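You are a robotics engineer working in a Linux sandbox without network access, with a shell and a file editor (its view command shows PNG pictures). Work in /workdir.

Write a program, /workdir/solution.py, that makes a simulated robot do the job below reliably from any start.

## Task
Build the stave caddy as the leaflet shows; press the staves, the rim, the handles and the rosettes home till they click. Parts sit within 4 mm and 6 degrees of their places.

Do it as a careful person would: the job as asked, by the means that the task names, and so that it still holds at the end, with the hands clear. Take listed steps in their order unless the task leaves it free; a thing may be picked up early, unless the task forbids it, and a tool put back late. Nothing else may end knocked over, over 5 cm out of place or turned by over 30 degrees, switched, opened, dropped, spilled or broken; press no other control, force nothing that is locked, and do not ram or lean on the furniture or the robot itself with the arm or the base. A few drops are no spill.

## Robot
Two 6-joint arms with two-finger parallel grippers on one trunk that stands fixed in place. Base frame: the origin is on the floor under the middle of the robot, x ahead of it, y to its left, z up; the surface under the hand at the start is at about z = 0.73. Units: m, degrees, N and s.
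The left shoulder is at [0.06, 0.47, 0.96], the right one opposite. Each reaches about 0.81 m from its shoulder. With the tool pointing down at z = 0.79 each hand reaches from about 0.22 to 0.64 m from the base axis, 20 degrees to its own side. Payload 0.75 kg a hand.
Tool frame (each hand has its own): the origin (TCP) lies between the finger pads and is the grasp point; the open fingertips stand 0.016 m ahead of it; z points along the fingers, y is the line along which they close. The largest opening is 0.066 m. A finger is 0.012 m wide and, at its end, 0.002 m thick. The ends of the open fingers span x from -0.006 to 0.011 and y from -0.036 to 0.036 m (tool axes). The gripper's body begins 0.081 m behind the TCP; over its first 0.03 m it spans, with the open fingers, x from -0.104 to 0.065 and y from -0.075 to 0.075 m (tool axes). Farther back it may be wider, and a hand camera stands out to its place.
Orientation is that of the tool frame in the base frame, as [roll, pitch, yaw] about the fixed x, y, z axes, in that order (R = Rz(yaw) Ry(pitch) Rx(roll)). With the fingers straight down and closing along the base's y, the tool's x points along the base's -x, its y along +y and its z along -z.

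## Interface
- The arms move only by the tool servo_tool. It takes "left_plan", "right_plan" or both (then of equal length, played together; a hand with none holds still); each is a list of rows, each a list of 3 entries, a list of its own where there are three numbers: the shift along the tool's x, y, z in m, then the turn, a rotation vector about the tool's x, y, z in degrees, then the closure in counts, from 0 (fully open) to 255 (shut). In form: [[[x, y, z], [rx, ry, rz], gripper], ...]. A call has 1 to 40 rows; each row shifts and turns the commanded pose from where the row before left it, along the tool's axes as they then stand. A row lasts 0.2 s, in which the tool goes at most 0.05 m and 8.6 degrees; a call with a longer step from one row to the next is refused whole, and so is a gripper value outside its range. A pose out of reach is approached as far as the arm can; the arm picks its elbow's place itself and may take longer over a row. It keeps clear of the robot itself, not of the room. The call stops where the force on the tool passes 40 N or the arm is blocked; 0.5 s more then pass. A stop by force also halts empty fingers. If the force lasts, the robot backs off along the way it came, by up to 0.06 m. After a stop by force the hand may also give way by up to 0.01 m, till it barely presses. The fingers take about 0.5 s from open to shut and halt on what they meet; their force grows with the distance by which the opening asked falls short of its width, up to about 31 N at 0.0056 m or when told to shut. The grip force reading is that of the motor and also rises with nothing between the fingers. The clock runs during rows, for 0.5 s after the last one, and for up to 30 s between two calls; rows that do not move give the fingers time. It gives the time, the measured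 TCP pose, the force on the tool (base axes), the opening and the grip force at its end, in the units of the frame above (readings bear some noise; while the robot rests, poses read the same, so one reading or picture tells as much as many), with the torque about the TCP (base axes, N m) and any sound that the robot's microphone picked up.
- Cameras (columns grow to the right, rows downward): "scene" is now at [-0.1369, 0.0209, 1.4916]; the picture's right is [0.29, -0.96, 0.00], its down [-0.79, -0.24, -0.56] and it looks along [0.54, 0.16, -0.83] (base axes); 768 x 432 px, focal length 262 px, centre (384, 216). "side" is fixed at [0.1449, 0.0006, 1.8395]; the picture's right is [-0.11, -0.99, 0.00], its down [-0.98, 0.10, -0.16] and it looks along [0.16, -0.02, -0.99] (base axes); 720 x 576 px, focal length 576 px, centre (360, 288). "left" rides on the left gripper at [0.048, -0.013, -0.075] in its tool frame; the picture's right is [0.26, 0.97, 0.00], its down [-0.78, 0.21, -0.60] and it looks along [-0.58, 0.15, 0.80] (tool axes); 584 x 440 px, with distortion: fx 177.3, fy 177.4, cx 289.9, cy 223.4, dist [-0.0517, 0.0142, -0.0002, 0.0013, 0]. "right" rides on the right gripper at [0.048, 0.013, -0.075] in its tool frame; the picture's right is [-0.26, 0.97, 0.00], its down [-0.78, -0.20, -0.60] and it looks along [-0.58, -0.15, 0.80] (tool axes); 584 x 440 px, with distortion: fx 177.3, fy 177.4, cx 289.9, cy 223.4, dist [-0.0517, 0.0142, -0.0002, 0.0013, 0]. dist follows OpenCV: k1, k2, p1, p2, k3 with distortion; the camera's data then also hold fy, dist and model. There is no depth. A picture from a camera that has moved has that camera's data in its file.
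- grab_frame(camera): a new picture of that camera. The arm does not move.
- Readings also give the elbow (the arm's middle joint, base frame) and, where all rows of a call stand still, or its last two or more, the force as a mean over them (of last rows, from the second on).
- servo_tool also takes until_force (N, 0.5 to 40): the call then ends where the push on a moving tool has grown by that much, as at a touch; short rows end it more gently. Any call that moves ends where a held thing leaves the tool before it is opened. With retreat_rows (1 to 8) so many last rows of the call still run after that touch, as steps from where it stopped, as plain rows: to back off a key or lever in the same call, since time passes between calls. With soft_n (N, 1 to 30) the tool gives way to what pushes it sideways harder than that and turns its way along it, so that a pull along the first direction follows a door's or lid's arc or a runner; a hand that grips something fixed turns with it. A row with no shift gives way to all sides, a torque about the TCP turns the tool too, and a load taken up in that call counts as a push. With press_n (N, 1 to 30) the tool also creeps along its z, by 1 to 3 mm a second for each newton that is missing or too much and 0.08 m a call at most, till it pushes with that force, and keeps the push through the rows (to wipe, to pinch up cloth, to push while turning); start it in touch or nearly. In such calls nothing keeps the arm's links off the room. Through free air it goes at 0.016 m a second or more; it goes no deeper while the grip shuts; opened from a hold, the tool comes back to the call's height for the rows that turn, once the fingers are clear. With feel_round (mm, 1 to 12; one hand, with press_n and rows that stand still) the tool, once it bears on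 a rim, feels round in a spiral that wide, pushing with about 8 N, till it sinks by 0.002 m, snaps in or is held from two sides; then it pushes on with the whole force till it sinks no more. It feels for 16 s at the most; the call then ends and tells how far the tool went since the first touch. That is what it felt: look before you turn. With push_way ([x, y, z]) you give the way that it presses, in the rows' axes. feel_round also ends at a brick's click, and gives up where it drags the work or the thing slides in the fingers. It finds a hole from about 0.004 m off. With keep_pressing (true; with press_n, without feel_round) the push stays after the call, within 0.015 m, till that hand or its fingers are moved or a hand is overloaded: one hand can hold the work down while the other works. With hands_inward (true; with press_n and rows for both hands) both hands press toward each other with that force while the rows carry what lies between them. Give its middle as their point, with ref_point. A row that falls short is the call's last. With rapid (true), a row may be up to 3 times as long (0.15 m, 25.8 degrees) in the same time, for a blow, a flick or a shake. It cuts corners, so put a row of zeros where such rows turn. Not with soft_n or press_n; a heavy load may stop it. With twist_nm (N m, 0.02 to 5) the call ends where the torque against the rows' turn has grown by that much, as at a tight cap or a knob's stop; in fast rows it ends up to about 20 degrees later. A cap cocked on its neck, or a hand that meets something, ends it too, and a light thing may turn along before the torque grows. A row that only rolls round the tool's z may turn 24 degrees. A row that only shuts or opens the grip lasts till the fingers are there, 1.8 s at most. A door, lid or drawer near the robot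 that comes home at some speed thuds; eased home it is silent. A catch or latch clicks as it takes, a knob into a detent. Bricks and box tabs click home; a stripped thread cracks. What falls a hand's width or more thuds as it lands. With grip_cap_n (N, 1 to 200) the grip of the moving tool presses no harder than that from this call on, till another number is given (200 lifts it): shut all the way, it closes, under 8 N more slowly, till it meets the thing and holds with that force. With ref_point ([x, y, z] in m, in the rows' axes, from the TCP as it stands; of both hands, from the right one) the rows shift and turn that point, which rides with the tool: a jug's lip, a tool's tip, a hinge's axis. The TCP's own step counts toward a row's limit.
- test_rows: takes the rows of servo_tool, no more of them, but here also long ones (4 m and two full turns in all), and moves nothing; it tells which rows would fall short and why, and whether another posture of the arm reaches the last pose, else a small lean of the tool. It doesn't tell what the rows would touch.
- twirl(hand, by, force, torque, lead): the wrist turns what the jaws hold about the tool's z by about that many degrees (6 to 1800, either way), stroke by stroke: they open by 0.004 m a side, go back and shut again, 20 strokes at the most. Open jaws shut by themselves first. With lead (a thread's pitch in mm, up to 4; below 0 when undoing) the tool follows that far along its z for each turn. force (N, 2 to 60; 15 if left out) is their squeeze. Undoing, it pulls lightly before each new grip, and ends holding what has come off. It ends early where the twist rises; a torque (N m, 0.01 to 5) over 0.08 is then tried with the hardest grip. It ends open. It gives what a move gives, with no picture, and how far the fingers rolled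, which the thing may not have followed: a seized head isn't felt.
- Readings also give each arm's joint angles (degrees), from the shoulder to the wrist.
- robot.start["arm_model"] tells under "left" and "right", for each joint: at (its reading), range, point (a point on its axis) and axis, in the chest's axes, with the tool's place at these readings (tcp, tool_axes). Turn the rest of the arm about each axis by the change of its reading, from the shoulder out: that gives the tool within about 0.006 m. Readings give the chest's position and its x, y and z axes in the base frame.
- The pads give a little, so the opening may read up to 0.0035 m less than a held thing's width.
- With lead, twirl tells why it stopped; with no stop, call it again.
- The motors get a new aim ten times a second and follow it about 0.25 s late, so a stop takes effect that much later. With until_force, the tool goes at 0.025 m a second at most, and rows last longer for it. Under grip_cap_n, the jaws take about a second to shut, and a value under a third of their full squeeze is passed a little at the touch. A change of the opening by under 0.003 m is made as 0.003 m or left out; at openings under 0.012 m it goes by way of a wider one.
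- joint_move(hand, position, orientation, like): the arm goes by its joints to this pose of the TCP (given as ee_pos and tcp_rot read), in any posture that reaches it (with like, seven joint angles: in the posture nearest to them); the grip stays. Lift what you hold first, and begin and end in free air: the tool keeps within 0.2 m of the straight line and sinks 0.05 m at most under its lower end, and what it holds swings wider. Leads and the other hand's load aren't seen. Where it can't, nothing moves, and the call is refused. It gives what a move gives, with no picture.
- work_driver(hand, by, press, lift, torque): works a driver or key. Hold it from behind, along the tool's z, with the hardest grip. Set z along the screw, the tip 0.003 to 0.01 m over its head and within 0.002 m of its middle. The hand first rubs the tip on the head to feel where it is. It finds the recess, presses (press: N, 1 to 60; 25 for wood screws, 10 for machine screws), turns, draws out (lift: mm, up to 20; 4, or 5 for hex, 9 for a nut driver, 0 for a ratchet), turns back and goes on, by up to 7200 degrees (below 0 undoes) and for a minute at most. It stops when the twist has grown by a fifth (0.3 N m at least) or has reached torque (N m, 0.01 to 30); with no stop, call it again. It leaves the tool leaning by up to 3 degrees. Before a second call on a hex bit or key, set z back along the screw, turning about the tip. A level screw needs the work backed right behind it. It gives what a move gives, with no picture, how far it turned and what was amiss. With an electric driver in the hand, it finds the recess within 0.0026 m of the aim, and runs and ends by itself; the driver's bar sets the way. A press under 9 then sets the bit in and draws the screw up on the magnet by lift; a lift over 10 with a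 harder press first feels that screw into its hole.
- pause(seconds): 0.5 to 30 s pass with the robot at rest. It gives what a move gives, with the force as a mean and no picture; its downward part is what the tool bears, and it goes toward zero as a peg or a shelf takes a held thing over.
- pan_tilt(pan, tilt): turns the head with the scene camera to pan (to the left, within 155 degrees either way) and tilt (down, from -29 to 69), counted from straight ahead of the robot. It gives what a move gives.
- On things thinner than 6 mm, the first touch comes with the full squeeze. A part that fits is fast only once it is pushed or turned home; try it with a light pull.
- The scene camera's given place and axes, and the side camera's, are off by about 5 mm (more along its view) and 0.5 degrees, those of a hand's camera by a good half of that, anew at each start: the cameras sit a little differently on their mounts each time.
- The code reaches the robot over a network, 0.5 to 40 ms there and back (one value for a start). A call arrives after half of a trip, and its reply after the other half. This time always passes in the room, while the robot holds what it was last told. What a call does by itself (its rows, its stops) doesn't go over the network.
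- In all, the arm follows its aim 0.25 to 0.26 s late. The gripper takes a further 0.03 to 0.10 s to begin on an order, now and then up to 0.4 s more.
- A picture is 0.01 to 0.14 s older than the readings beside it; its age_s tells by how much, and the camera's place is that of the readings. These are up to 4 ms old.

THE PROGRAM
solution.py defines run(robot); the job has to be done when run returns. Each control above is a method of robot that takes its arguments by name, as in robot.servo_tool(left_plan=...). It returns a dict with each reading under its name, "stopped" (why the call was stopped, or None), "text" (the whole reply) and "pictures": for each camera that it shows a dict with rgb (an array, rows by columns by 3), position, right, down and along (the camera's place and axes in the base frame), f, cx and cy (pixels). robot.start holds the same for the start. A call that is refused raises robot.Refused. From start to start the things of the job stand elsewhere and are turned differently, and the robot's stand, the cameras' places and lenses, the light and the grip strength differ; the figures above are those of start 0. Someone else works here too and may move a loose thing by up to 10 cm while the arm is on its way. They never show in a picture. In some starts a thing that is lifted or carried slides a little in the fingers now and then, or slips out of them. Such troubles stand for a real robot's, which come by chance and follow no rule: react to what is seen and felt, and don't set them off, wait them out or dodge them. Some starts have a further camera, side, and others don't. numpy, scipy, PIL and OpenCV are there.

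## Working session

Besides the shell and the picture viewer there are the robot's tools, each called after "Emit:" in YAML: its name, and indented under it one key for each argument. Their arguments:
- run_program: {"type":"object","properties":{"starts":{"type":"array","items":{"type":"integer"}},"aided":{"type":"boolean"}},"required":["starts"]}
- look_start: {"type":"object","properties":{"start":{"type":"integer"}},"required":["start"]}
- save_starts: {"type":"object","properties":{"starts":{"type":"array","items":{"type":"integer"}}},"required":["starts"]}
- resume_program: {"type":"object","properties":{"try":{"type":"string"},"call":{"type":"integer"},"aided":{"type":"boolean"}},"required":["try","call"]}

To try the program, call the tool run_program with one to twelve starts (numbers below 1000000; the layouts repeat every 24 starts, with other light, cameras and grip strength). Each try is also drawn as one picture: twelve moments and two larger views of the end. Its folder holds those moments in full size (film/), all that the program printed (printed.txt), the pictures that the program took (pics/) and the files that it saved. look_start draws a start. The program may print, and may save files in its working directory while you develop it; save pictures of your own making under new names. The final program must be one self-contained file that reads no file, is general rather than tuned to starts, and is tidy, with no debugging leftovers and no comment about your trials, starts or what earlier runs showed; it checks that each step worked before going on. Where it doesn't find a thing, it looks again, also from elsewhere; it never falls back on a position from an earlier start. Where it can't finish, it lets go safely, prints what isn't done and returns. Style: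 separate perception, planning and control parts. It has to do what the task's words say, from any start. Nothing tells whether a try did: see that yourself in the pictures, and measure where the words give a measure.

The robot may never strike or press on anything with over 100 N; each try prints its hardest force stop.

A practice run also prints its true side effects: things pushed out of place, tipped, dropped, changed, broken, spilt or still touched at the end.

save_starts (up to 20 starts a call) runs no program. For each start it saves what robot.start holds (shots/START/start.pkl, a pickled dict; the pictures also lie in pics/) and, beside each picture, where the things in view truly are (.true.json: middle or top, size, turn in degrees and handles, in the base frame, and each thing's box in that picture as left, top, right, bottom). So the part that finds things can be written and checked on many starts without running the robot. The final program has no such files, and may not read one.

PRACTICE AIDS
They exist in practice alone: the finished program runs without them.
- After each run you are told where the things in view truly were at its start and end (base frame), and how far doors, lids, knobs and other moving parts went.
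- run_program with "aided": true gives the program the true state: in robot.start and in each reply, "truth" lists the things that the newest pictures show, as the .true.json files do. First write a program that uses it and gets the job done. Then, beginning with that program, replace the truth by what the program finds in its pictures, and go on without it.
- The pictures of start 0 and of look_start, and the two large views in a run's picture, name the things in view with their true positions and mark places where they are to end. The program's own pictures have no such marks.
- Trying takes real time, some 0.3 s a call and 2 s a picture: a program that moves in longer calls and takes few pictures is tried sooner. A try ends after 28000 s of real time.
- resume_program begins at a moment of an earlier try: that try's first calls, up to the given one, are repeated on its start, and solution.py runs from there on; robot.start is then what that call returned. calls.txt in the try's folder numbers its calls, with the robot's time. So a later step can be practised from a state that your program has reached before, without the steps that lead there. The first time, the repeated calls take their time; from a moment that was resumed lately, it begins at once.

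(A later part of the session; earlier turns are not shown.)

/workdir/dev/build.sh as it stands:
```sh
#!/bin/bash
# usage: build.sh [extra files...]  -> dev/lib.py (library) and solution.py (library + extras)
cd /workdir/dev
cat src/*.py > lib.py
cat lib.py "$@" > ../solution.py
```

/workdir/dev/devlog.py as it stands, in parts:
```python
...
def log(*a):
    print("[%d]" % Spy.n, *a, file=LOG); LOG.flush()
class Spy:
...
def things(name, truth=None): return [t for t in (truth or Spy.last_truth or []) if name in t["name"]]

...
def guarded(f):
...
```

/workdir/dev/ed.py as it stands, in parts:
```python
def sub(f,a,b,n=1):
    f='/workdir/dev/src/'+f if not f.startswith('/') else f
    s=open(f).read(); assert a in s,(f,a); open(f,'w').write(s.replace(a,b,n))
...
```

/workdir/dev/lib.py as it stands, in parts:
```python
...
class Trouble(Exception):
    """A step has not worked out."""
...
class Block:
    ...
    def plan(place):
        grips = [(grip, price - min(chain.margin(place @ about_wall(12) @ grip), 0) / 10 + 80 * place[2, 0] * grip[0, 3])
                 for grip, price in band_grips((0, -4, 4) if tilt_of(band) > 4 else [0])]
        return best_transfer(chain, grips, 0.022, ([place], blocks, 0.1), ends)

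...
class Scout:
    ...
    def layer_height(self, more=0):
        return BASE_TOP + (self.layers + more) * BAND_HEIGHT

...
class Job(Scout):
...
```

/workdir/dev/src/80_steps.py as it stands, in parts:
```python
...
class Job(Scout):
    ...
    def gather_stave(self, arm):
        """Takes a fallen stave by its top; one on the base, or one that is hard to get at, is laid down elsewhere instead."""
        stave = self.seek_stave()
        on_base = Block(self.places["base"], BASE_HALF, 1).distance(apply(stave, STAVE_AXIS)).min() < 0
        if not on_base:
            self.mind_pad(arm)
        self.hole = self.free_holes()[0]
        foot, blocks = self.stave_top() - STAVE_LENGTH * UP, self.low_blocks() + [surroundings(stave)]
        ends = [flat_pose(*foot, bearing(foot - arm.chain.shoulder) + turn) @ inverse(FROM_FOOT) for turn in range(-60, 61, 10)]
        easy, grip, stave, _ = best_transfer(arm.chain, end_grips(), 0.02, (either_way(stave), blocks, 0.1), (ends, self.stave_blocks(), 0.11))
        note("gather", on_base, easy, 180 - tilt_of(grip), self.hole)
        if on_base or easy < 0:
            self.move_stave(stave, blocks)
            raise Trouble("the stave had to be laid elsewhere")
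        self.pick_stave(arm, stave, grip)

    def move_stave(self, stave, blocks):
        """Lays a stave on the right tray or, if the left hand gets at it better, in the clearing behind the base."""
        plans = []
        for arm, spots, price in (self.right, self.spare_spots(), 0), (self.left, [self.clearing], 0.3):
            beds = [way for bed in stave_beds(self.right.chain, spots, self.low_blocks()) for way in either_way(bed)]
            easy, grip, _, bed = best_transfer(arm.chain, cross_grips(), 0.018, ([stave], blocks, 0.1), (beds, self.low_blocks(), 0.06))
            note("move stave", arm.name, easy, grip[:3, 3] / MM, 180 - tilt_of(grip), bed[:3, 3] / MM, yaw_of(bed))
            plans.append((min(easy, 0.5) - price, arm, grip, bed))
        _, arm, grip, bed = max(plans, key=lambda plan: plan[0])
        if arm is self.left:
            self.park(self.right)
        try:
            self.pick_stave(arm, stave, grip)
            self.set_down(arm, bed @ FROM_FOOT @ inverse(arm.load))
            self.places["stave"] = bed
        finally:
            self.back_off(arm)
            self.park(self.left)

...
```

```bash
cd /workdir/dev && cat src/50_control.py src/60_plan.py
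```

```text
# ======================================================================================
# Control
# ======================================================================================

STIFFNESS = np.array([43.0, 265.0, 227.0, 10.4, 37.0, 10.4])
# How far each joint's aim lies beyond the joint while it turns down (first row) or up;
# for the shoulder, per metre of reach.
TRAILS = np.array([[-0.28, -4.05, -0.85, -0.08, -0.12, -0.23], [0.28, -0.95, -0.18, 0.12, 0.0, 0.24]])
TRAIL_SPREAD = np.array([0.3, 0.55, 0.5, 0.35, 0.45, 0.35])
AIM_LOW, AIM_HIGH = np.array([[-174, -100, 16, -174, -100, -174], [174, 69.5, 176, 174, 125.5, 174]])
OPEN = 66 * MM


def closure_for(width):
    return int(round(np.clip(255 * (1 - width / OPEN), 0, 255)))


class Arm:
    """Drives one arm to true poses, allowing for the sag and the friction of its soft joints."""

    def __init__(self, robot, name):
        self.robot, self.name, self.chain = robot, name, Chain(name)
        self.closure, self.clicks, self.hooking = 0, 0, None
        self.load, self.load_bodies, self.taken_at = np.eye(4), [cuboid(0, 0, 0, 0)], None
        self.take(robot.start)
        self.assume(self.joints)
        self.trails, self.run_up, self.adrift = TRAILS.copy(), np.zeros(6), True

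    def take(self, reply):
        rotation = Rotation.from_euler("xyz", reply[self.name + "_tcp_rot"], degrees=True).as_matrix()
        self.joints = self.chain.solve(pose(reply[self.name + "_ee_pos"], rotation))
        self.width = reply[self.name + "_width"]
        self.force = np.array(reply[self.name + "_wrist_force"], float)
        self.reply = reply
        self.listen(reply)

    def listen(self, reply):
        self.clicks += sum(str(reply.get("heard")).count(sound) for sound in ("snap", "click"))

    def assume(self, aim):
        """Takes it that the robot's command stands at these joint aims."""
        self.aim, self.command = np.array(aim), self.chain.forward(aim)
        self.goal, self.trail = self.joints.copy(), aim - self.joints
        self.strain, self.side_push = np.zeros(6), np.zeros(3)

    @property
    def tool(self):
        return self.chain.true_pose(self.joints)

    @property
    def target(self):
        return self.chain.true_pose(self.goal)

    @property
    def holds(self):
        """Whether something keeps the fingers apart, or has been hooked between them at their present closure."""
        return self.closure == self.hooking or self.width > OPEN * (1 - self.closure / 255) + 2.5 * MM

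    def at(self, point):
        """Where a point of the tool is."""
        return apply(self.tool, point)

    def overhang(self):
        """How far below the TCP a held part may reach."""
        corners = apply(self.load, np.vstack(self.load_bodies)) if self.holds else np.zeros((1, 3))
        return np.linalg.norm(corners[:, ::2], axis=1).max()

    def loading(self, q):
        """Scale of each joint's trail: the shoulder's grows with the reach."""
        wrist = self.chain.links(q)[1][4]
        return np.array([1, np.linalg.norm((wrist - self.chain.shoulder)[:2]), 1, 1, 1, 1])

    def at_rest(self, q):
        """The aims that hold the joints at q."""
        return q + self.trails.mean(0) * self.loading(q)

    def jump(self, tool):
        """Goes to a pose by the joints, after which the robot's aim is known exactly."""
        q = self.at_rest(self.chain.joints_for(tool))
        aim = self.chain.forward(q)
        angles = Rotation.from_matrix(aim[:3, :3]).as_euler("xyz", degrees=True)
        self.take(self.robot.joint_move(hand=self.name, position=aim[:3, 3].tolist(), orientation=angles.tolist(),
                                        like=np.insert(q, 2, 0.0).tolist()))
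        self.assume(q)
        self.adrift = False

    def rows_to(self, aim, eased):
        """Rows that take the robot's command to these joint aims; eased rows slow down towards the end."""
        aim = np.clip(aim, AIM_LOW, AIM_HIGH)
        start, end = self.command, self.chain.forward(aim)
        distance, angle = gap(start, end)
        count = int(max(distance / 0.047, angle / 8.2)) + 1
        shares = list(np.arange(1, count + 1) / count)
        while eased and (1 - ([0] + shares)[-2]) * (distance + angle * 2 * MM) > 1.5 * MM:
            shares.insert(-1, (1 + ([0] + shares)[-2]) / 2)
        rows = []
        for share in shares:
            step = inverse(self.command) @ blend(start, end, share)
            shift, turn = np.round(step[:3, 3], 4), np.round(to_rotvec(step[:3, :3]), 2)
            rows.append([shift.tolist(), turn.tolist(), self.closure])
            self.command = self.command @ pose(shift, from_rotvec(turn))
        self.aim = aim
        return rows

    def send(self, aims, rest=1, **options):
        """Plays these joint aims as rows and waits for some rows more."""
        rows = [row for k, aim in enumerate(aims) for row in self.rows_to(aim, k == len(aims) - 1)]
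        rows += [[[0, 0, 0], [0, 0, 0], self.closure]] * rest
        for first in range(0, len(rows), 40):
            self.take(self.robot.servo_tool(**{self.name + "_plan": rows[first:first + 40]}, **options))
            if "left the tool" in str(self.reply["stopped"]):
                self.hooking = None
            if self.reply["stopped"] or "out of reach" in self.reply["text"]:
                self.assume(self.joints + self.trail)
                self.adrift = True
                raise Trouble("the %s arm was stopped: %s" % (self.name, self.reply["stopped"] or "out of reach"))

    def aims_along(self, waypoints, stride):
        """Joint aims for straight lines through the waypoints, each ahead of its joint by the trail."""
        aims, start = [], self.target
        self.run_up = np.zeros(6)
        for end in waypoints:
            distance, angle = gap(start, end)
            count = int(max(distance / stride, angle / 7.5)) + 1
            for k in range(count):
                q = self.chain.joints_for(blend(start, end, (k + 1) / count))
                step = q - self.goal
                self.run_up = np.where(step * self.run_up > 0, self.run_up + step, step)
                wanted = np.where(step > 0, self.trails[1], self.trails[0]) * self.loading(q)
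                self.trail = self.trail + (wanted - self.trail) * np.clip(np.abs(self.run_up) / 0.05 - 0.5, 0, 1)
                self.goal = q
                aims.append(q + self.trail)
            start = end
        return aims

    def move(self, *waypoints, stride=0.04, rest=1, free=True):
        """Moves through the waypoints; in free air, learns the trails from where it has got to."""
        self.send(self.aims_along(waypoints, stride), rest)
        if free:
            self.goal, self.trail = self.joints.copy(), self.aim - self.joints
            loading = self.loading(self.goal)
            surprise = np.clip(self.trail / loading - self.trails, -1, 1) * np.clip(2 * loading, 0, 1) ** 4
            self.trails += 0.35 * surprise * [self.run_up < -0.07, self.run_up > 0.07]
            self.adrift |= (np.abs(self.trails - TRAILS) > 1.4 * TRAIL_SPREAD).any()
            self.trails = np.clip(self.trails, TRAILS - TRAIL_SPREAD, TRAILS + TRAIL_SPREAD)

    def travel(self, tool, height, width=None):
        """Rises to a height, crosses over without winding up the wrist, and comes down to a pose."""
        start, end = (shifted(m, max(height - m[2, 3], 0) * UP) for m in (self.target, tool))
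        if self.adrift:
            note("RESYNC", self.name, (self.trails - TRAILS).ravel())
            self.move(start, free=False)
            with contextlib.suppress(self.robot.Refused):
                self.jump(start)
        first, last = self.chain.solve(start), self.chain.solve(end)
        count = int(np.abs(last - first).max() / 20) + 1
        over = [pose(blend(start, end, share)[:3, 3], self.chain.forward(first + share * (last - first))[:3, :3])
                for share in np.arange(1, count) / count]
        if width is not None:
            if gap(start, self.target)[0] > MM:
                self.move(start, rest=0, free=False)
            self.closure = closure_for(width)
        self.move(start, *over, end, tool)

    def settle(self, tool, point=(0, 0, 0), within=0.7 * MM, tries=5):
        """Moves until a point of the tool is where this pose puts it."""
        for _ in range(tries):
            distance = np.linalg.norm(self.at(point) - apply(tool, point))
            if distance < within and gap(self.tool, tool)[1] < 0.7:
                break
            self.move(tool, stride=0.01)

    def grip(self, width):
        self.closure, self.hooking = closure_for(width), None
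        self.send([], rest=4)

    def bear(self, tool, point, newtons, stride=0.008):
        """Takes a point of the tool to a place, at whatever height it bears, and pushes it down there.

        The aims trail as on a way down, and are strained beyond the joints so that the push is
        straight; what the point then misses sideways is made up for in the next push.
        """
        place = apply(tool, point)
        tool, start = shifted(tool, UP * (self.at(point) - place)), self.target
        self.goal = self.chain.joints_for(shifted(start, (tool[2, 3] - start[2, 3] + 2 * MM) * UP))
        aims = np.array(self.aims_along([tool], stride))
        aims = np.vstack([aims, aims[-1]])
        levers = self.chain.levers(self.goal + self.chain.offsets, place)
        strain = np.degrees(levers @ (self.side_push - newtons * UP) / STIFFNESS)
        if not self.strain.any():
            aims = np.vstack([aims, aims[-1], aims[-1]])
        strains, self.strain = np.linspace(self.strain, strain, len(aims) + 1)[1:], strain
        self.send(aims + strains)
        miss = (place - self.at(point)) * [1, 1, 0]
        wanted = self.side_push + 0.6 * np.linalg.solve(levers.T / STIFFNESS @ levers, miss) * [1, 1, 0]
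        axes = spin(2, bearing(place - self.chain.shoulder))
        self.side_push = axes @ np.clip(wanted @ axes, -6, 6)

    def relax(self):
        """Stops pushing and stays where it is."""
        aim = self.at_rest(self.joints)
        self.send(np.linspace(self.aim, aim, 3)[1:])
        self.assume(aim)

    def press(self, tool, point, most, lowest, highest=np.inf):
        """Pushes down at a pose, harder and harder, until a click.

        It ends without one at the most force, when the point has sunk below the lowest height,
        or when a fair push leaves it above the highest.
        """
        clicks, pushed = self.clicks, []
        for newtons in np.arange(6, most + 13, 3.5):
            self.bear(tool, point, newtons)
            pushed.append((newtons, *((self.at(point) - apply(tool, point)) / MM).round(1), round(self.force[2], 1)))
            height = self.at(point)[2]
            if self.clicks > clicks or height < lowest or self.force[2] > (most if height < highest else 9):
                break
        note("press", len(pushed), np.array(pushed[0]), np.array(pushed[-1]), self.clicks - clicks)
        self.relax()

    def rise(self, height, stride=0.012):
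        self.move(shifted(self.target, height * UP), stride=stride, free=False)

    def past_load(self, view):
        """The view without what the held part hides."""
        return view.behind([apply(self.tool @ self.load, body) for body in self.load_bodies if self.holds])

    def look(self):
        reply = self.robot.grab_frame(camera=self.name)
        self.listen(reply)
        view = View(reply["pictures"][self.name], self.tool @ self.chain.mount(), self.joints.copy(), self.width)
        mask_fingers(view, self.chain.mount())
        return view


# ======================================================================================
# Planning
# ======================================================================================

SAFE_HEIGHT, TOP_HEIGHT = 0.875, 0.91
FINGERTIP = 16.6 * MM
# Cross-sections of a finger: z, the span of x, and the span of y from its inner face (mm).
FINGER_SECTIONS = np.array([(16.6, -6, 6, 0, 2), (5, -7, 10, 0, 7), (-10, -12, 14, 2, 14), (-26, -18, 18, 4, 22),
                            (-45, -25, 27, 6, 30), (-65, -30, 27, 6, 42)])
# The gripper's rail, its camera and what stands out behind: spans of x, y and z (mm).
BODY_BOXES = [((-30, 30), (-75, 75), (-111, -81)), ((0, 68), (-36, 36), (-120, -72)),
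              ((-104, 0), (-36, 36), (-120, -81)), ((-45, 45), (-45, 45), (-220, -120))]


@functools.lru_cache(None)
def hand_points(width):
    """Points on the surface of a hand with this opening, in the tool frame."""
    points = []
    for z in np.r_[np.linspace(16.6, -14, 9), -20, -26, -35, -45, -55, -65]:
        x0, x1, y0, y1 = (np.interp(-z, -FINGER_SECTIONS[:, 0], column) for column in FINGER_SECTIONS.T[1:])
        ring = [(x0, y0), (x0, (y0 + y1) / 2), (0.5 * x0, y1), (0, y1), (0.5 * x1, y1), (x1, (y0 + y1) / 2), (x1, y0), (0, y0)]
        points += [(x, side * (y + width / MM / 2), z) for x, y in ring for side in (-1, 1)]
    for box in BODY_BOXES:
        points += itertools.product(*(np.linspace(low, high, int((high - low) / 16) + 2) for low, high in box))
    return np.array(points) * MM


class Block:
    """Something to keep clear of: an upright prism with rounded corners, hollow if it has a wall."""

    def __init__(self, place, half, top, radius=0.0, wall=None):
        self.inward, self.half, self.top, self.radius, self.wall = inverse(place), half, top, radius, wall

    def distance(self, points):
        local = apply(self.inward, points)
        aside = box_distance(local[..., 0], local[..., 1], *self.half, self.radius)
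        if self.wall:
            aside = np.abs(aside + self.wall / 2) - self.wall / 2
        above = points[..., 2] - self.top
        return np.hypot(np.maximum(aside, 0), np.maximum(above, 0)) + np.minimum(np.maximum(aside, above), 0)


def post(point, radius, top):
    return Block(pose(point), (radius, radius), top, radius)


def surroundings(place):
    """Things as high as a band, which may lie anywhere at some distance from a place."""
    return Block(levelled(place, 0), (1, 1), TRAY + BAND_HEIGHT, 1, 0.9)


PLATFORM_EDGE = 0.183
PLATFORM = Block(pose(), (PLATFORM_EDGE, 0.7), 0.845)


def clearance(tool, width, blocks):
    points = apply(tool, hand_points(width))
    return min(block.distance(points).min() for block in [PLATFORM, *blocks])


def ease(chain, tool, width, blocks=(), lift=0.0):
    """How well a pose suits the arm, also when lifted: up to 1 with reach and room to spare, below 0 without."""
    reach = min(chain.margin(tool), chain.margin(shifted(tool, lift * UP)), 10) / 10
    if reach < -1:
        return reach - 10
    room = min(clearance(tool, width, blocks) / (6 * MM), 1)
    return 0.8 * min(reach, room) + 0.1 * (reach + room)


def best_transfer(chain, grips, width, starts, ends):
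    """The easiest way to take a part from one place to another.

    grips are tool poses in the part's frame, each with a price. starts and ends each hold the part's
    poses that are as good as one another, the blocks there and the lift needed.
    Returns the ease, the grip and the part's poses at the start and at the end.
    """
    plans = []
    for grip, price in grips:
        chosen = [max(((ease(chain, place @ grip, width, blocks, lift) - 0.05 * twist(chain, place @ grip), place)
                       for place in places), key=lambda choice: choice[0]) for places, blocks, lift in (starts, ends)]
        eases = [choice[0] for choice in chosen]
        plans.append((0.8 * min(eases) + 0.1 * sum(eases) - price, grip, chosen[0][1], chosen[1][1]))
    return max(plans, key=lambda plan: plan[0])


def twist(chain, tool):
    """How far the wrist is rolled, in quarter turns."""
    return np.abs(chain.solve(tool)[[3, 5]]).sum() / 90


def either_way(place):
    return [place, place @ flat_pose(0, 0, 0, 180)]


def any_way(place):
    return [place @ flat_pose(0, 0, 0, yaw) for yaw in range(0, 360, 10)]


def grip_at(place, rotation, point):
    """The tool pose with this rotation that has a point of the tool at a place."""
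    return pose(place - rotation @ point, rotation)


def lowest_corner(lean):
    """The fingertips' lowest point in a hand that leans."""
    return np.array([6 * MM * np.clip(lean / 3, -1, 1), 0, FINGERTIP])


def viewpoint(chain, target, distance, turn=0.0, lean=0.0, side=0.0, floor=SAFE_HEIGHT):
    """A tool pose from which the camera has the target in its clear view; None if there is none."""
    out = bearing(target - chain.shoulder)
    for back, extra in itertools.product((0, 0.03, 0.06, 0.1), sorted(range(-32, 60, 4), key=lambda e: abs(e - 1))):
        rotation = from_rotvec(side * heading(out)) @ hand_down(out + turn, lean + extra, out)
        eye = target - (distance + back) * rotation @ unit([-0.1, 0, 1])
        tool = pose(eye - rotation @ chain.mount()[:3, 3], rotation)
        if tool[2, 3] > floor and eye[0] > 0.2 and chain.margin(tool) > 3:
            return tool
    return None


def work_spot(points, room, base):
    """Where both arms reach the base best, a spot farther out for turning it on the way, and a clearing behind."""
    labels, _ = ndimage.label(room > 0.04)
    own = labels == labels.ravel()[np.linalg.norm((points - base[:3, 3])[..., :2], axis=-1).argmin()]

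    def nearest(ideal, wanted):
        cost = np.linalg.norm(points[..., :2] - ideal, axis=-1) + 3 * np.maximum(wanted - room, 0) + ~own
        return flat_pose(*points.reshape(-1, 3)[cost.argmin(), :2], BASE_TOP, -10)

    spot = nearest((0.31, -0.02), 0.072)
    return spot, nearest(spot[:2, 3] + (0.09, 0), 0.088), levelled(nearest(spot[:2, 3] + (0.17, 0), 0.06), TABLE)[:3, 3]


def plan_haul(chain, start, end):
    """Merit, grip and opening for hauling the base by two fingertips set into two of its holes."""
    plans = []
    for (a, b), lean in itertools.product(itertools.permutations(STAVE_HOLES, 2), (41, 36, 31)):
        width = round(np.linalg.norm(b - a) - 2 * MM, 4)
        if 0.03 < width < 0.06:
            grip = grip_at((a + b) / 2, hand_down(bearing(b - a) - 90, lean), lowest_corner(lean))
            tools = [blend(start, end, share) @ grip for share in (0, 0.5, 1)]
            worst = min(ease(chain, tool, width, lift=0.03) for tool in tools)
            price = (41 - lean) / 40 + 0.3 * (width < 0.05) + 0.1 * max(twist(chain, tool) for tool in tools)
            plans.append((min(worst, 0.6) - price, grip, width))
    return max(plans, key=lambda plan: plan[0])


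def pad_grips(shifts=(0, -12, 12, -24, 24), leans=range(-30, 31, 6)):
    """Grips across the pad's width, with the fingertips just above its underside."""
    return [(grip_at(np.array([x, 0, 3]) * MM, hand_down(0, lean), lowest_corner(lean)), abs(lean) / 150 + abs(x) / 100)
            for x in shifts for lean in leans]


def roomier_place(chain, pad, blocks):
    """A pose near by to which the pad can be slid, and at which it can be gripped."""
    def merit(change):
        end = moved(pad, change)
        swept = np.vstack([apply(blend(pad, end, share), PAD_CORE[0]) for share in (0.5, 1)])
        room = min(block.distance(swept).min() for block in blocks)
        easy = max(ease(chain, place @ grip, OPEN, blocks, 0.06) for place in either_way(end) for grip, _ in pad_grips([0], (-18, 0, 18)))
        return min(easy, 0.9) + min(room / 0.01 - 1, 0) - np.hypot(*change[:2]) / 200 - abs(change[2]) / 150

    return moved(pad, max(itertools.product((0, 25, 50, 75), range(-60, 61, 30), range(-60, 61, 30)), key=merit))


def plan_slide(chain, start, end, blocks):
    """Grip, opening and lean for sliding the pad from one pose to another with both fingertips on its top."""
    def merit(plan):
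        grip, width, _ = plan
        return 20 * width + sum(min(ease(chain, place @ grip, width, blocks, 0.03), 0.7) - 0.15 * twist(chain, place @ grip)
                                for place in (start, end))

    return max(((grip_at(PAD_THICKNESS * UP, hand_down(yaw, lean), lowest_corner(lean)), width, lean)
                for yaw in range(0, 360, 15) for lean in range(-40, 21, 10) for width in (0.02, 0.032, 0.044)), key=merit)


def band_grips(shifts):
    """Grips of a band's long wall that come between two staves and have its nearer end under the camera."""
    return [(grip_at(np.array([x + shift, 48, -1]) * MM, hand_down(yaw, lean), lowest_corner(lean) * [0.5, 0, 1]), abs(lean) / 100)
            for x, yaw in ((-18, 0), (18, 180)) for shift in shifts for lean in range(-32, 41, 8)]


def plan_hooking(chain, band, blocks, ends):
    """best_transfer for a band, with reach left for rolling the hand about the gripped wall.

    A tilted band is taken by its higher long wall, and rather towards its lower end.
    """
    def plan(place):
        grips = [(grip, price - min(chain.margin(place @ about_wall(12) @ grip), 0) / 10 + 80 * place[2, 0] * grip[0, 3])
                 for grip, price in band_grips((0, -4, 4) if tilt_of(band) > 4 else [0])]
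        return best_transfer(chain, grips, 0.022, ([place], blocks, 0.1), ends)

    return max((plan(place) for place in either_way(band) if place[2, 1] > -0.15), key=lambda found: found[0])


def rim_grips():
    """Grips across a bar of the rim, rather a long one, with the fingertips just above its underside."""
    return [(grip_at(np.array([x, y, -9]) * MM, hand_down(yaw + back, lean), lowest_corner(lean)), abs(lean) / 100 + price)
            for x, y, yaw, price in ((0, 40.5, 0, 0), (56, 0, 90, 0.5)) for back in (0, 180) for lean in range(-32, 41, 8)]


def handle_grips():
    """Grips of a handle's faces, with the fingertips just above its underside."""
    return [(grip_at(4 * MM * UP, hand_down(0, lean), lowest_corner(lean)), abs(lean) / 100) for lean in range(-24, 33, 8)]


def rosette_grips():
    """Grips across a rosette's petals."""
    return [(grip_at((ROSETTE_PIN + 3 * MM) * UP, hand_down(0, lean), lowest_corner(lean) * [0.5, 0, 1]), abs(lean) / 100)
            for lean in range(-24, 33, 8)]


def tipped_grips():
    """Grips from above across the petals of a rosette that has tipped over."""
    return [(grip_at(16 * MM * UP, spin(1, -ROSETTE_TIPPED) @ hand_down(yaw, lean), (0, 0, FINGERTIP - 6 * MM)), abs(lean) / 100)
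            for yaw in (0, 180) for lean in range(-16, 33, 8)]


def level_ways(place):
    """The turns of a round part about its axis at which the fingers close on it horizontally."""
    return [way for way in any_way(place) if abs(way[2, 1]) < 0.1]


def handy_places(chain, part, spots, grips, width, blocks):
    """The best few of the poses at which a part can be laid down on these spots, for taking it by one of these grips."""
    places = [pose(spot, spin(2, yaw) @ part[:3, :3]) for spot in spots for yaw in range(0, 360, 45)]
    return sorted(places, key=lambda place: -max(ease(chain, way @ grip, width, blocks, 0.06) - price
                                                 for way in level_ways(place) for grip, price in grips))[:8]


def stave_grip(chain, stations):
    """Tool poses, with one lean, for holding a stave by its top; stations hold top, opening, blocks and lift."""
    plans = []
    for lean in range(10, 46, 5):
        chosen = []
        for top, width, blocks, lift in stations:
            tools = [(pose(top - 5 * MM * UP, hand_down(bearing(top - chain.shoulder) + turn, lean)), abs(turn) / 150)
                     for turn in range(-36, 37, 9)]
            chosen.append(max(((ease(chain, tool, width, blocks, lift) - price, tool) for tool, price in tools),
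                              key=lambda choice: choice[0]))
        plans.append((min(choice[0] for choice in chosen) - abs(lean - 15) / 100, [choice[1] for choice in chosen]))
    return max(plans, key=lambda plan: plan[0])


def lying_grip(along, lean, yaw=0):
    """A grip across a lying stave, before the fingertips have gone down beside it."""
    return grip_at(np.array([along, 0, 0.5]) * MM, hand_down(yaw, lean), lowest_corner(lean))


def end_grips():
    """Grips of a lying stave's top from beyond it, by which the hand can stand it up."""
    return [(lying_grip(along, lean), (lean + 39) / 80 + (38 - along) / 60) for along in (38, 32) for lean in (-39, -35, -31)]


def cross_grips():
    """Grips anywhere along a lying stave, rather near its middle."""
    return [(lying_grip(along, lean, yaw), abs(lean) / 150 + abs(along) / 300)
            for along in range(-39, 40, 13) for lean in range(-30, 31, 15) for yaw in (0, 180)]


def stave_beds(chain, spots, blocks):
    """The best few of the poses at which a stave can be laid down on these spots, for taking it by its top."""
    def merit(place):
        room = min(block.distance(apply(place, STAVE_AXIS)).min() for block in blocks)
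        return min(room / 0.02, 1) + 0.5 * max(ease(chain, way @ end_grips()[1][0], 0.02, blocks, 0.1) for way in either_way(place))

    return sorted((flat_pose(*spot + STAVE_RADIUS * UP, yaw) for spot in spots for yaw in range(0, 180, 20)), key=merit)[-3:]


def easiest(chain, tools, width, blocks=(), lift=0.06):
    """Of some tool poses, the one that suits the arm best."""
    return max(tools, key=lambda tool: ease(chain, tool, width, blocks, lift) - 0.15 * twist(chain, tool))


def holding_pose(chain, top, load, blocks):
    """The tool pose for holding a stave upright with its top at a place."""
    tools = [flat_pose(*top - STAVE_LENGTH * UP, yaw) @ inverse(load) for yaw in range(0, 360, 9)]
    return easiest(chain, tools, 0.02, blocks, 0.11)


def tapping_pose(chain, point, blocks):
    """The tool pose for pressing on a point with the shut fingertips, and the point of the tool that presses."""
    out = bearing(point - chain.shoulder)
    plans = []
    for turn, lean in itertools.product(range(-60, 61, 15), range(0, 41, 8)):
        tip = lowest_corner(lean) * [0.6, 0, 1]
        tool = grip_at(point, hand_down(out + turn, lean), tip)
        easy = ease(chain, shifted(tool, 6 * MM * UP), 0.0, blocks, 0.03)
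        plans.append((easy - 0.15 * twist(chain, tool) - lean / 150, tool, tip))
    return max(plans, key=lambda plan: plan[0])[1:]
```

```bash
cd /workdir/dev && cat ed.py mres.sh multi.py | head -80; cat > /tmp/e.py <<'EOF'
from ed import *
sub("src/80_steps.py", """        _, arm, grip, bed = max(plans, key=lambda plan: plan[0])
        if arm is self.left:""", """        merit, arm, grip, bed = max(plans, key=lambda plan: plan[0])
        if merit < -0.5:
            self.mistaken.append(stave)
            raise Trouble("the stave lies out of the hands' reach")
        if arm is self.left:""")
sub("src/80_steps.py", "if on_base or easy < 0:", "if on_base or easy < 0.1:")
EOF
./py /tmp/e.py
```

```text
def sub(f,a,b,n=1):
    f='/workdir/dev/src/'+f if not f.startswith('/') else f
    s=open(f).read(); assert a in s,(f,a); open(f,'w').write(s.replace(a,b,n))
def between(f,a,b,new):
    f='/workdir/dev/src/'+f if not f.startswith('/') else f
    s=open(f).read(); i=s.index(a); j=s.index(b,i+1) if b else len(s); open(f,'w').write(s[:i]+new+s[j:])
#!/bin/bash
# usage: mres.sh "CASES list" [extra scripts]
cd /workdir/dev; echo "CASES = $1" > ckname.py; shift; ./build.sh devlog.py ckname.py "$@" multi.py && python -c "import lib"

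def pick_case(robot):
    best = None
    for run_, n, what in CASES:
        path = '/workdir/runs/%s/ck_%d.pkl' % (run_, n)
        job = restore(robot, path)
        r = max((job.left.reply, job.right.reply), key=lambda r: r["time_s"])
        d = sum(np.linalg.norm(np.subtract(r[k], robot.start[k])) for k in ("left_ee_pos", "right_ee_pos")) * 1000 + abs(r["time_s"] - robot.start["time_s"]) / 20
        if best is None or d < best[0]: best = (d, path, what)
    log("case", *best)
    return restore(robot, best[1]), best[2]
@guarded
def run(robot):
    job, what = pick_case(robot)
    exec(what, globals(), dict(job=job, robot=robot))Traceback (most recent call last):
  File "/tmp/e.py", line 2, in <module>
    sub("src/80_steps.py", """        _, arm, grip, bed = max(plans, key=lambda plan: plan[0])
    ~~~^^^^^^^^^^^^^^^^^^^^^^^^^^^^^^^^^^^^^^^^^^^^^^^^^^^^^^^^^^^^^^^^^^^^^^^^^^^^^^^^^^^^^^^
            if arm is self.left:""", """        merit, arm, grip, bed = max(plans, key=lambda plan: plan[0])
            ^^^^^^^^^^^^^^^^^^^^^^^^^^^^^^^^^^^^^^^^^^^^^^^^^^^^^^^^^^^^^^^^^^^^^^^^^^^^^^^^^^^^^^^^^^^^^^^^
    ...<2 lines>...
                raise Trouble("the stave lies out of the hands' reach")
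                ^^^^^^^^^^^^^^^^^^^^^^^^^^^^^^^^^^^^^^^^^^^^^^^^^^^^^^^
            if arm is self.left:""")
            ^^^^^^^^^^^^^^^^^^^^^^^^
  File "/workdir/dev/ed.py", line 3, in sub
    s=open(f).read(); assert a in s,(f,a); open(f,'w').write(s.replace(a,b,n))
      ~~~~^^^
FileNotFoundError: [Errno 2] No such file or directory: '/workdir/dev/src/src/80_steps.py'
```

```bash
cd /workdir/dev && sed -i 's#src/80_steps#80_steps#' /tmp/e.py && ./py /tmp/e.py && cat > e30.py <<'EOF'
_sits = Job.band_sits
def band_sits(self, arm):
    r = _sits(self, arm)
    on = [t for t in things("band") if np.linalg.norm(t["centre"][:2] - self.places["base"][:2, 3]) < 0.04]
    if on or Spy.truth:
        good = len(on) == self.layers + 1 and all(t["tilt"] < 4 for t in on) and max(t["centre"][2] for t in on) < self.layer_height(1)
        log("TRUTH", r, good, [(t["centre"], t["yaw"], t["tilt"]) for t in on[-1:]] if not good else "")
        if not good and len(on) > self.layers: checkpoint(self, "hung")
    return r
Job.band_sits = band_sits
_ck = checkpoint
def checkpoint(job, tag):
    if tag != "low": _ck(job, tag)
_back = Job.back_off
def back_off(self, arm):
    _back(self, arm); checkpoint(self, "trouble")
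Job.back_off = back_off
_lay = Job.lay_pad
def lay_pad(self): checkpoint(self, "centred"); _lay(self); checkpoint(self, "pad")
Job.lay_pad = lay_pad
_rim = Job.fit_on_rim
def fit_on_rim(self): _rim(self); checkpoint(self, "rim")
Job.fit_on_rim = fit_on_rim
def lying(): return [(t["centre"], t["yaw"], t["tilt"]) for t in things("stave") if t["centre"][2] < 0.78 or t["tilt"] > 5]
_seek = Job.seek_stave
def seek_stave(self):
    checkpoint(self, "seek")
    try: return _seek(self)
    finally:
        b = things("base"); log("TRUTH lying", lying(), "offset", b and self.places["base"][:2, 3] - b[0]["centre"][:2])
Job.seek_stave = seek_stave
run = guarded(run)
EOF
./build.sh devlog.py e30.py && python -c "import lib" && df -h /workdir | tail -1 && du -sh /workdir/runs
```

```text
/dev/vda        252G  6.1G   76G   8% /
4.3G	/workdir/runs
```

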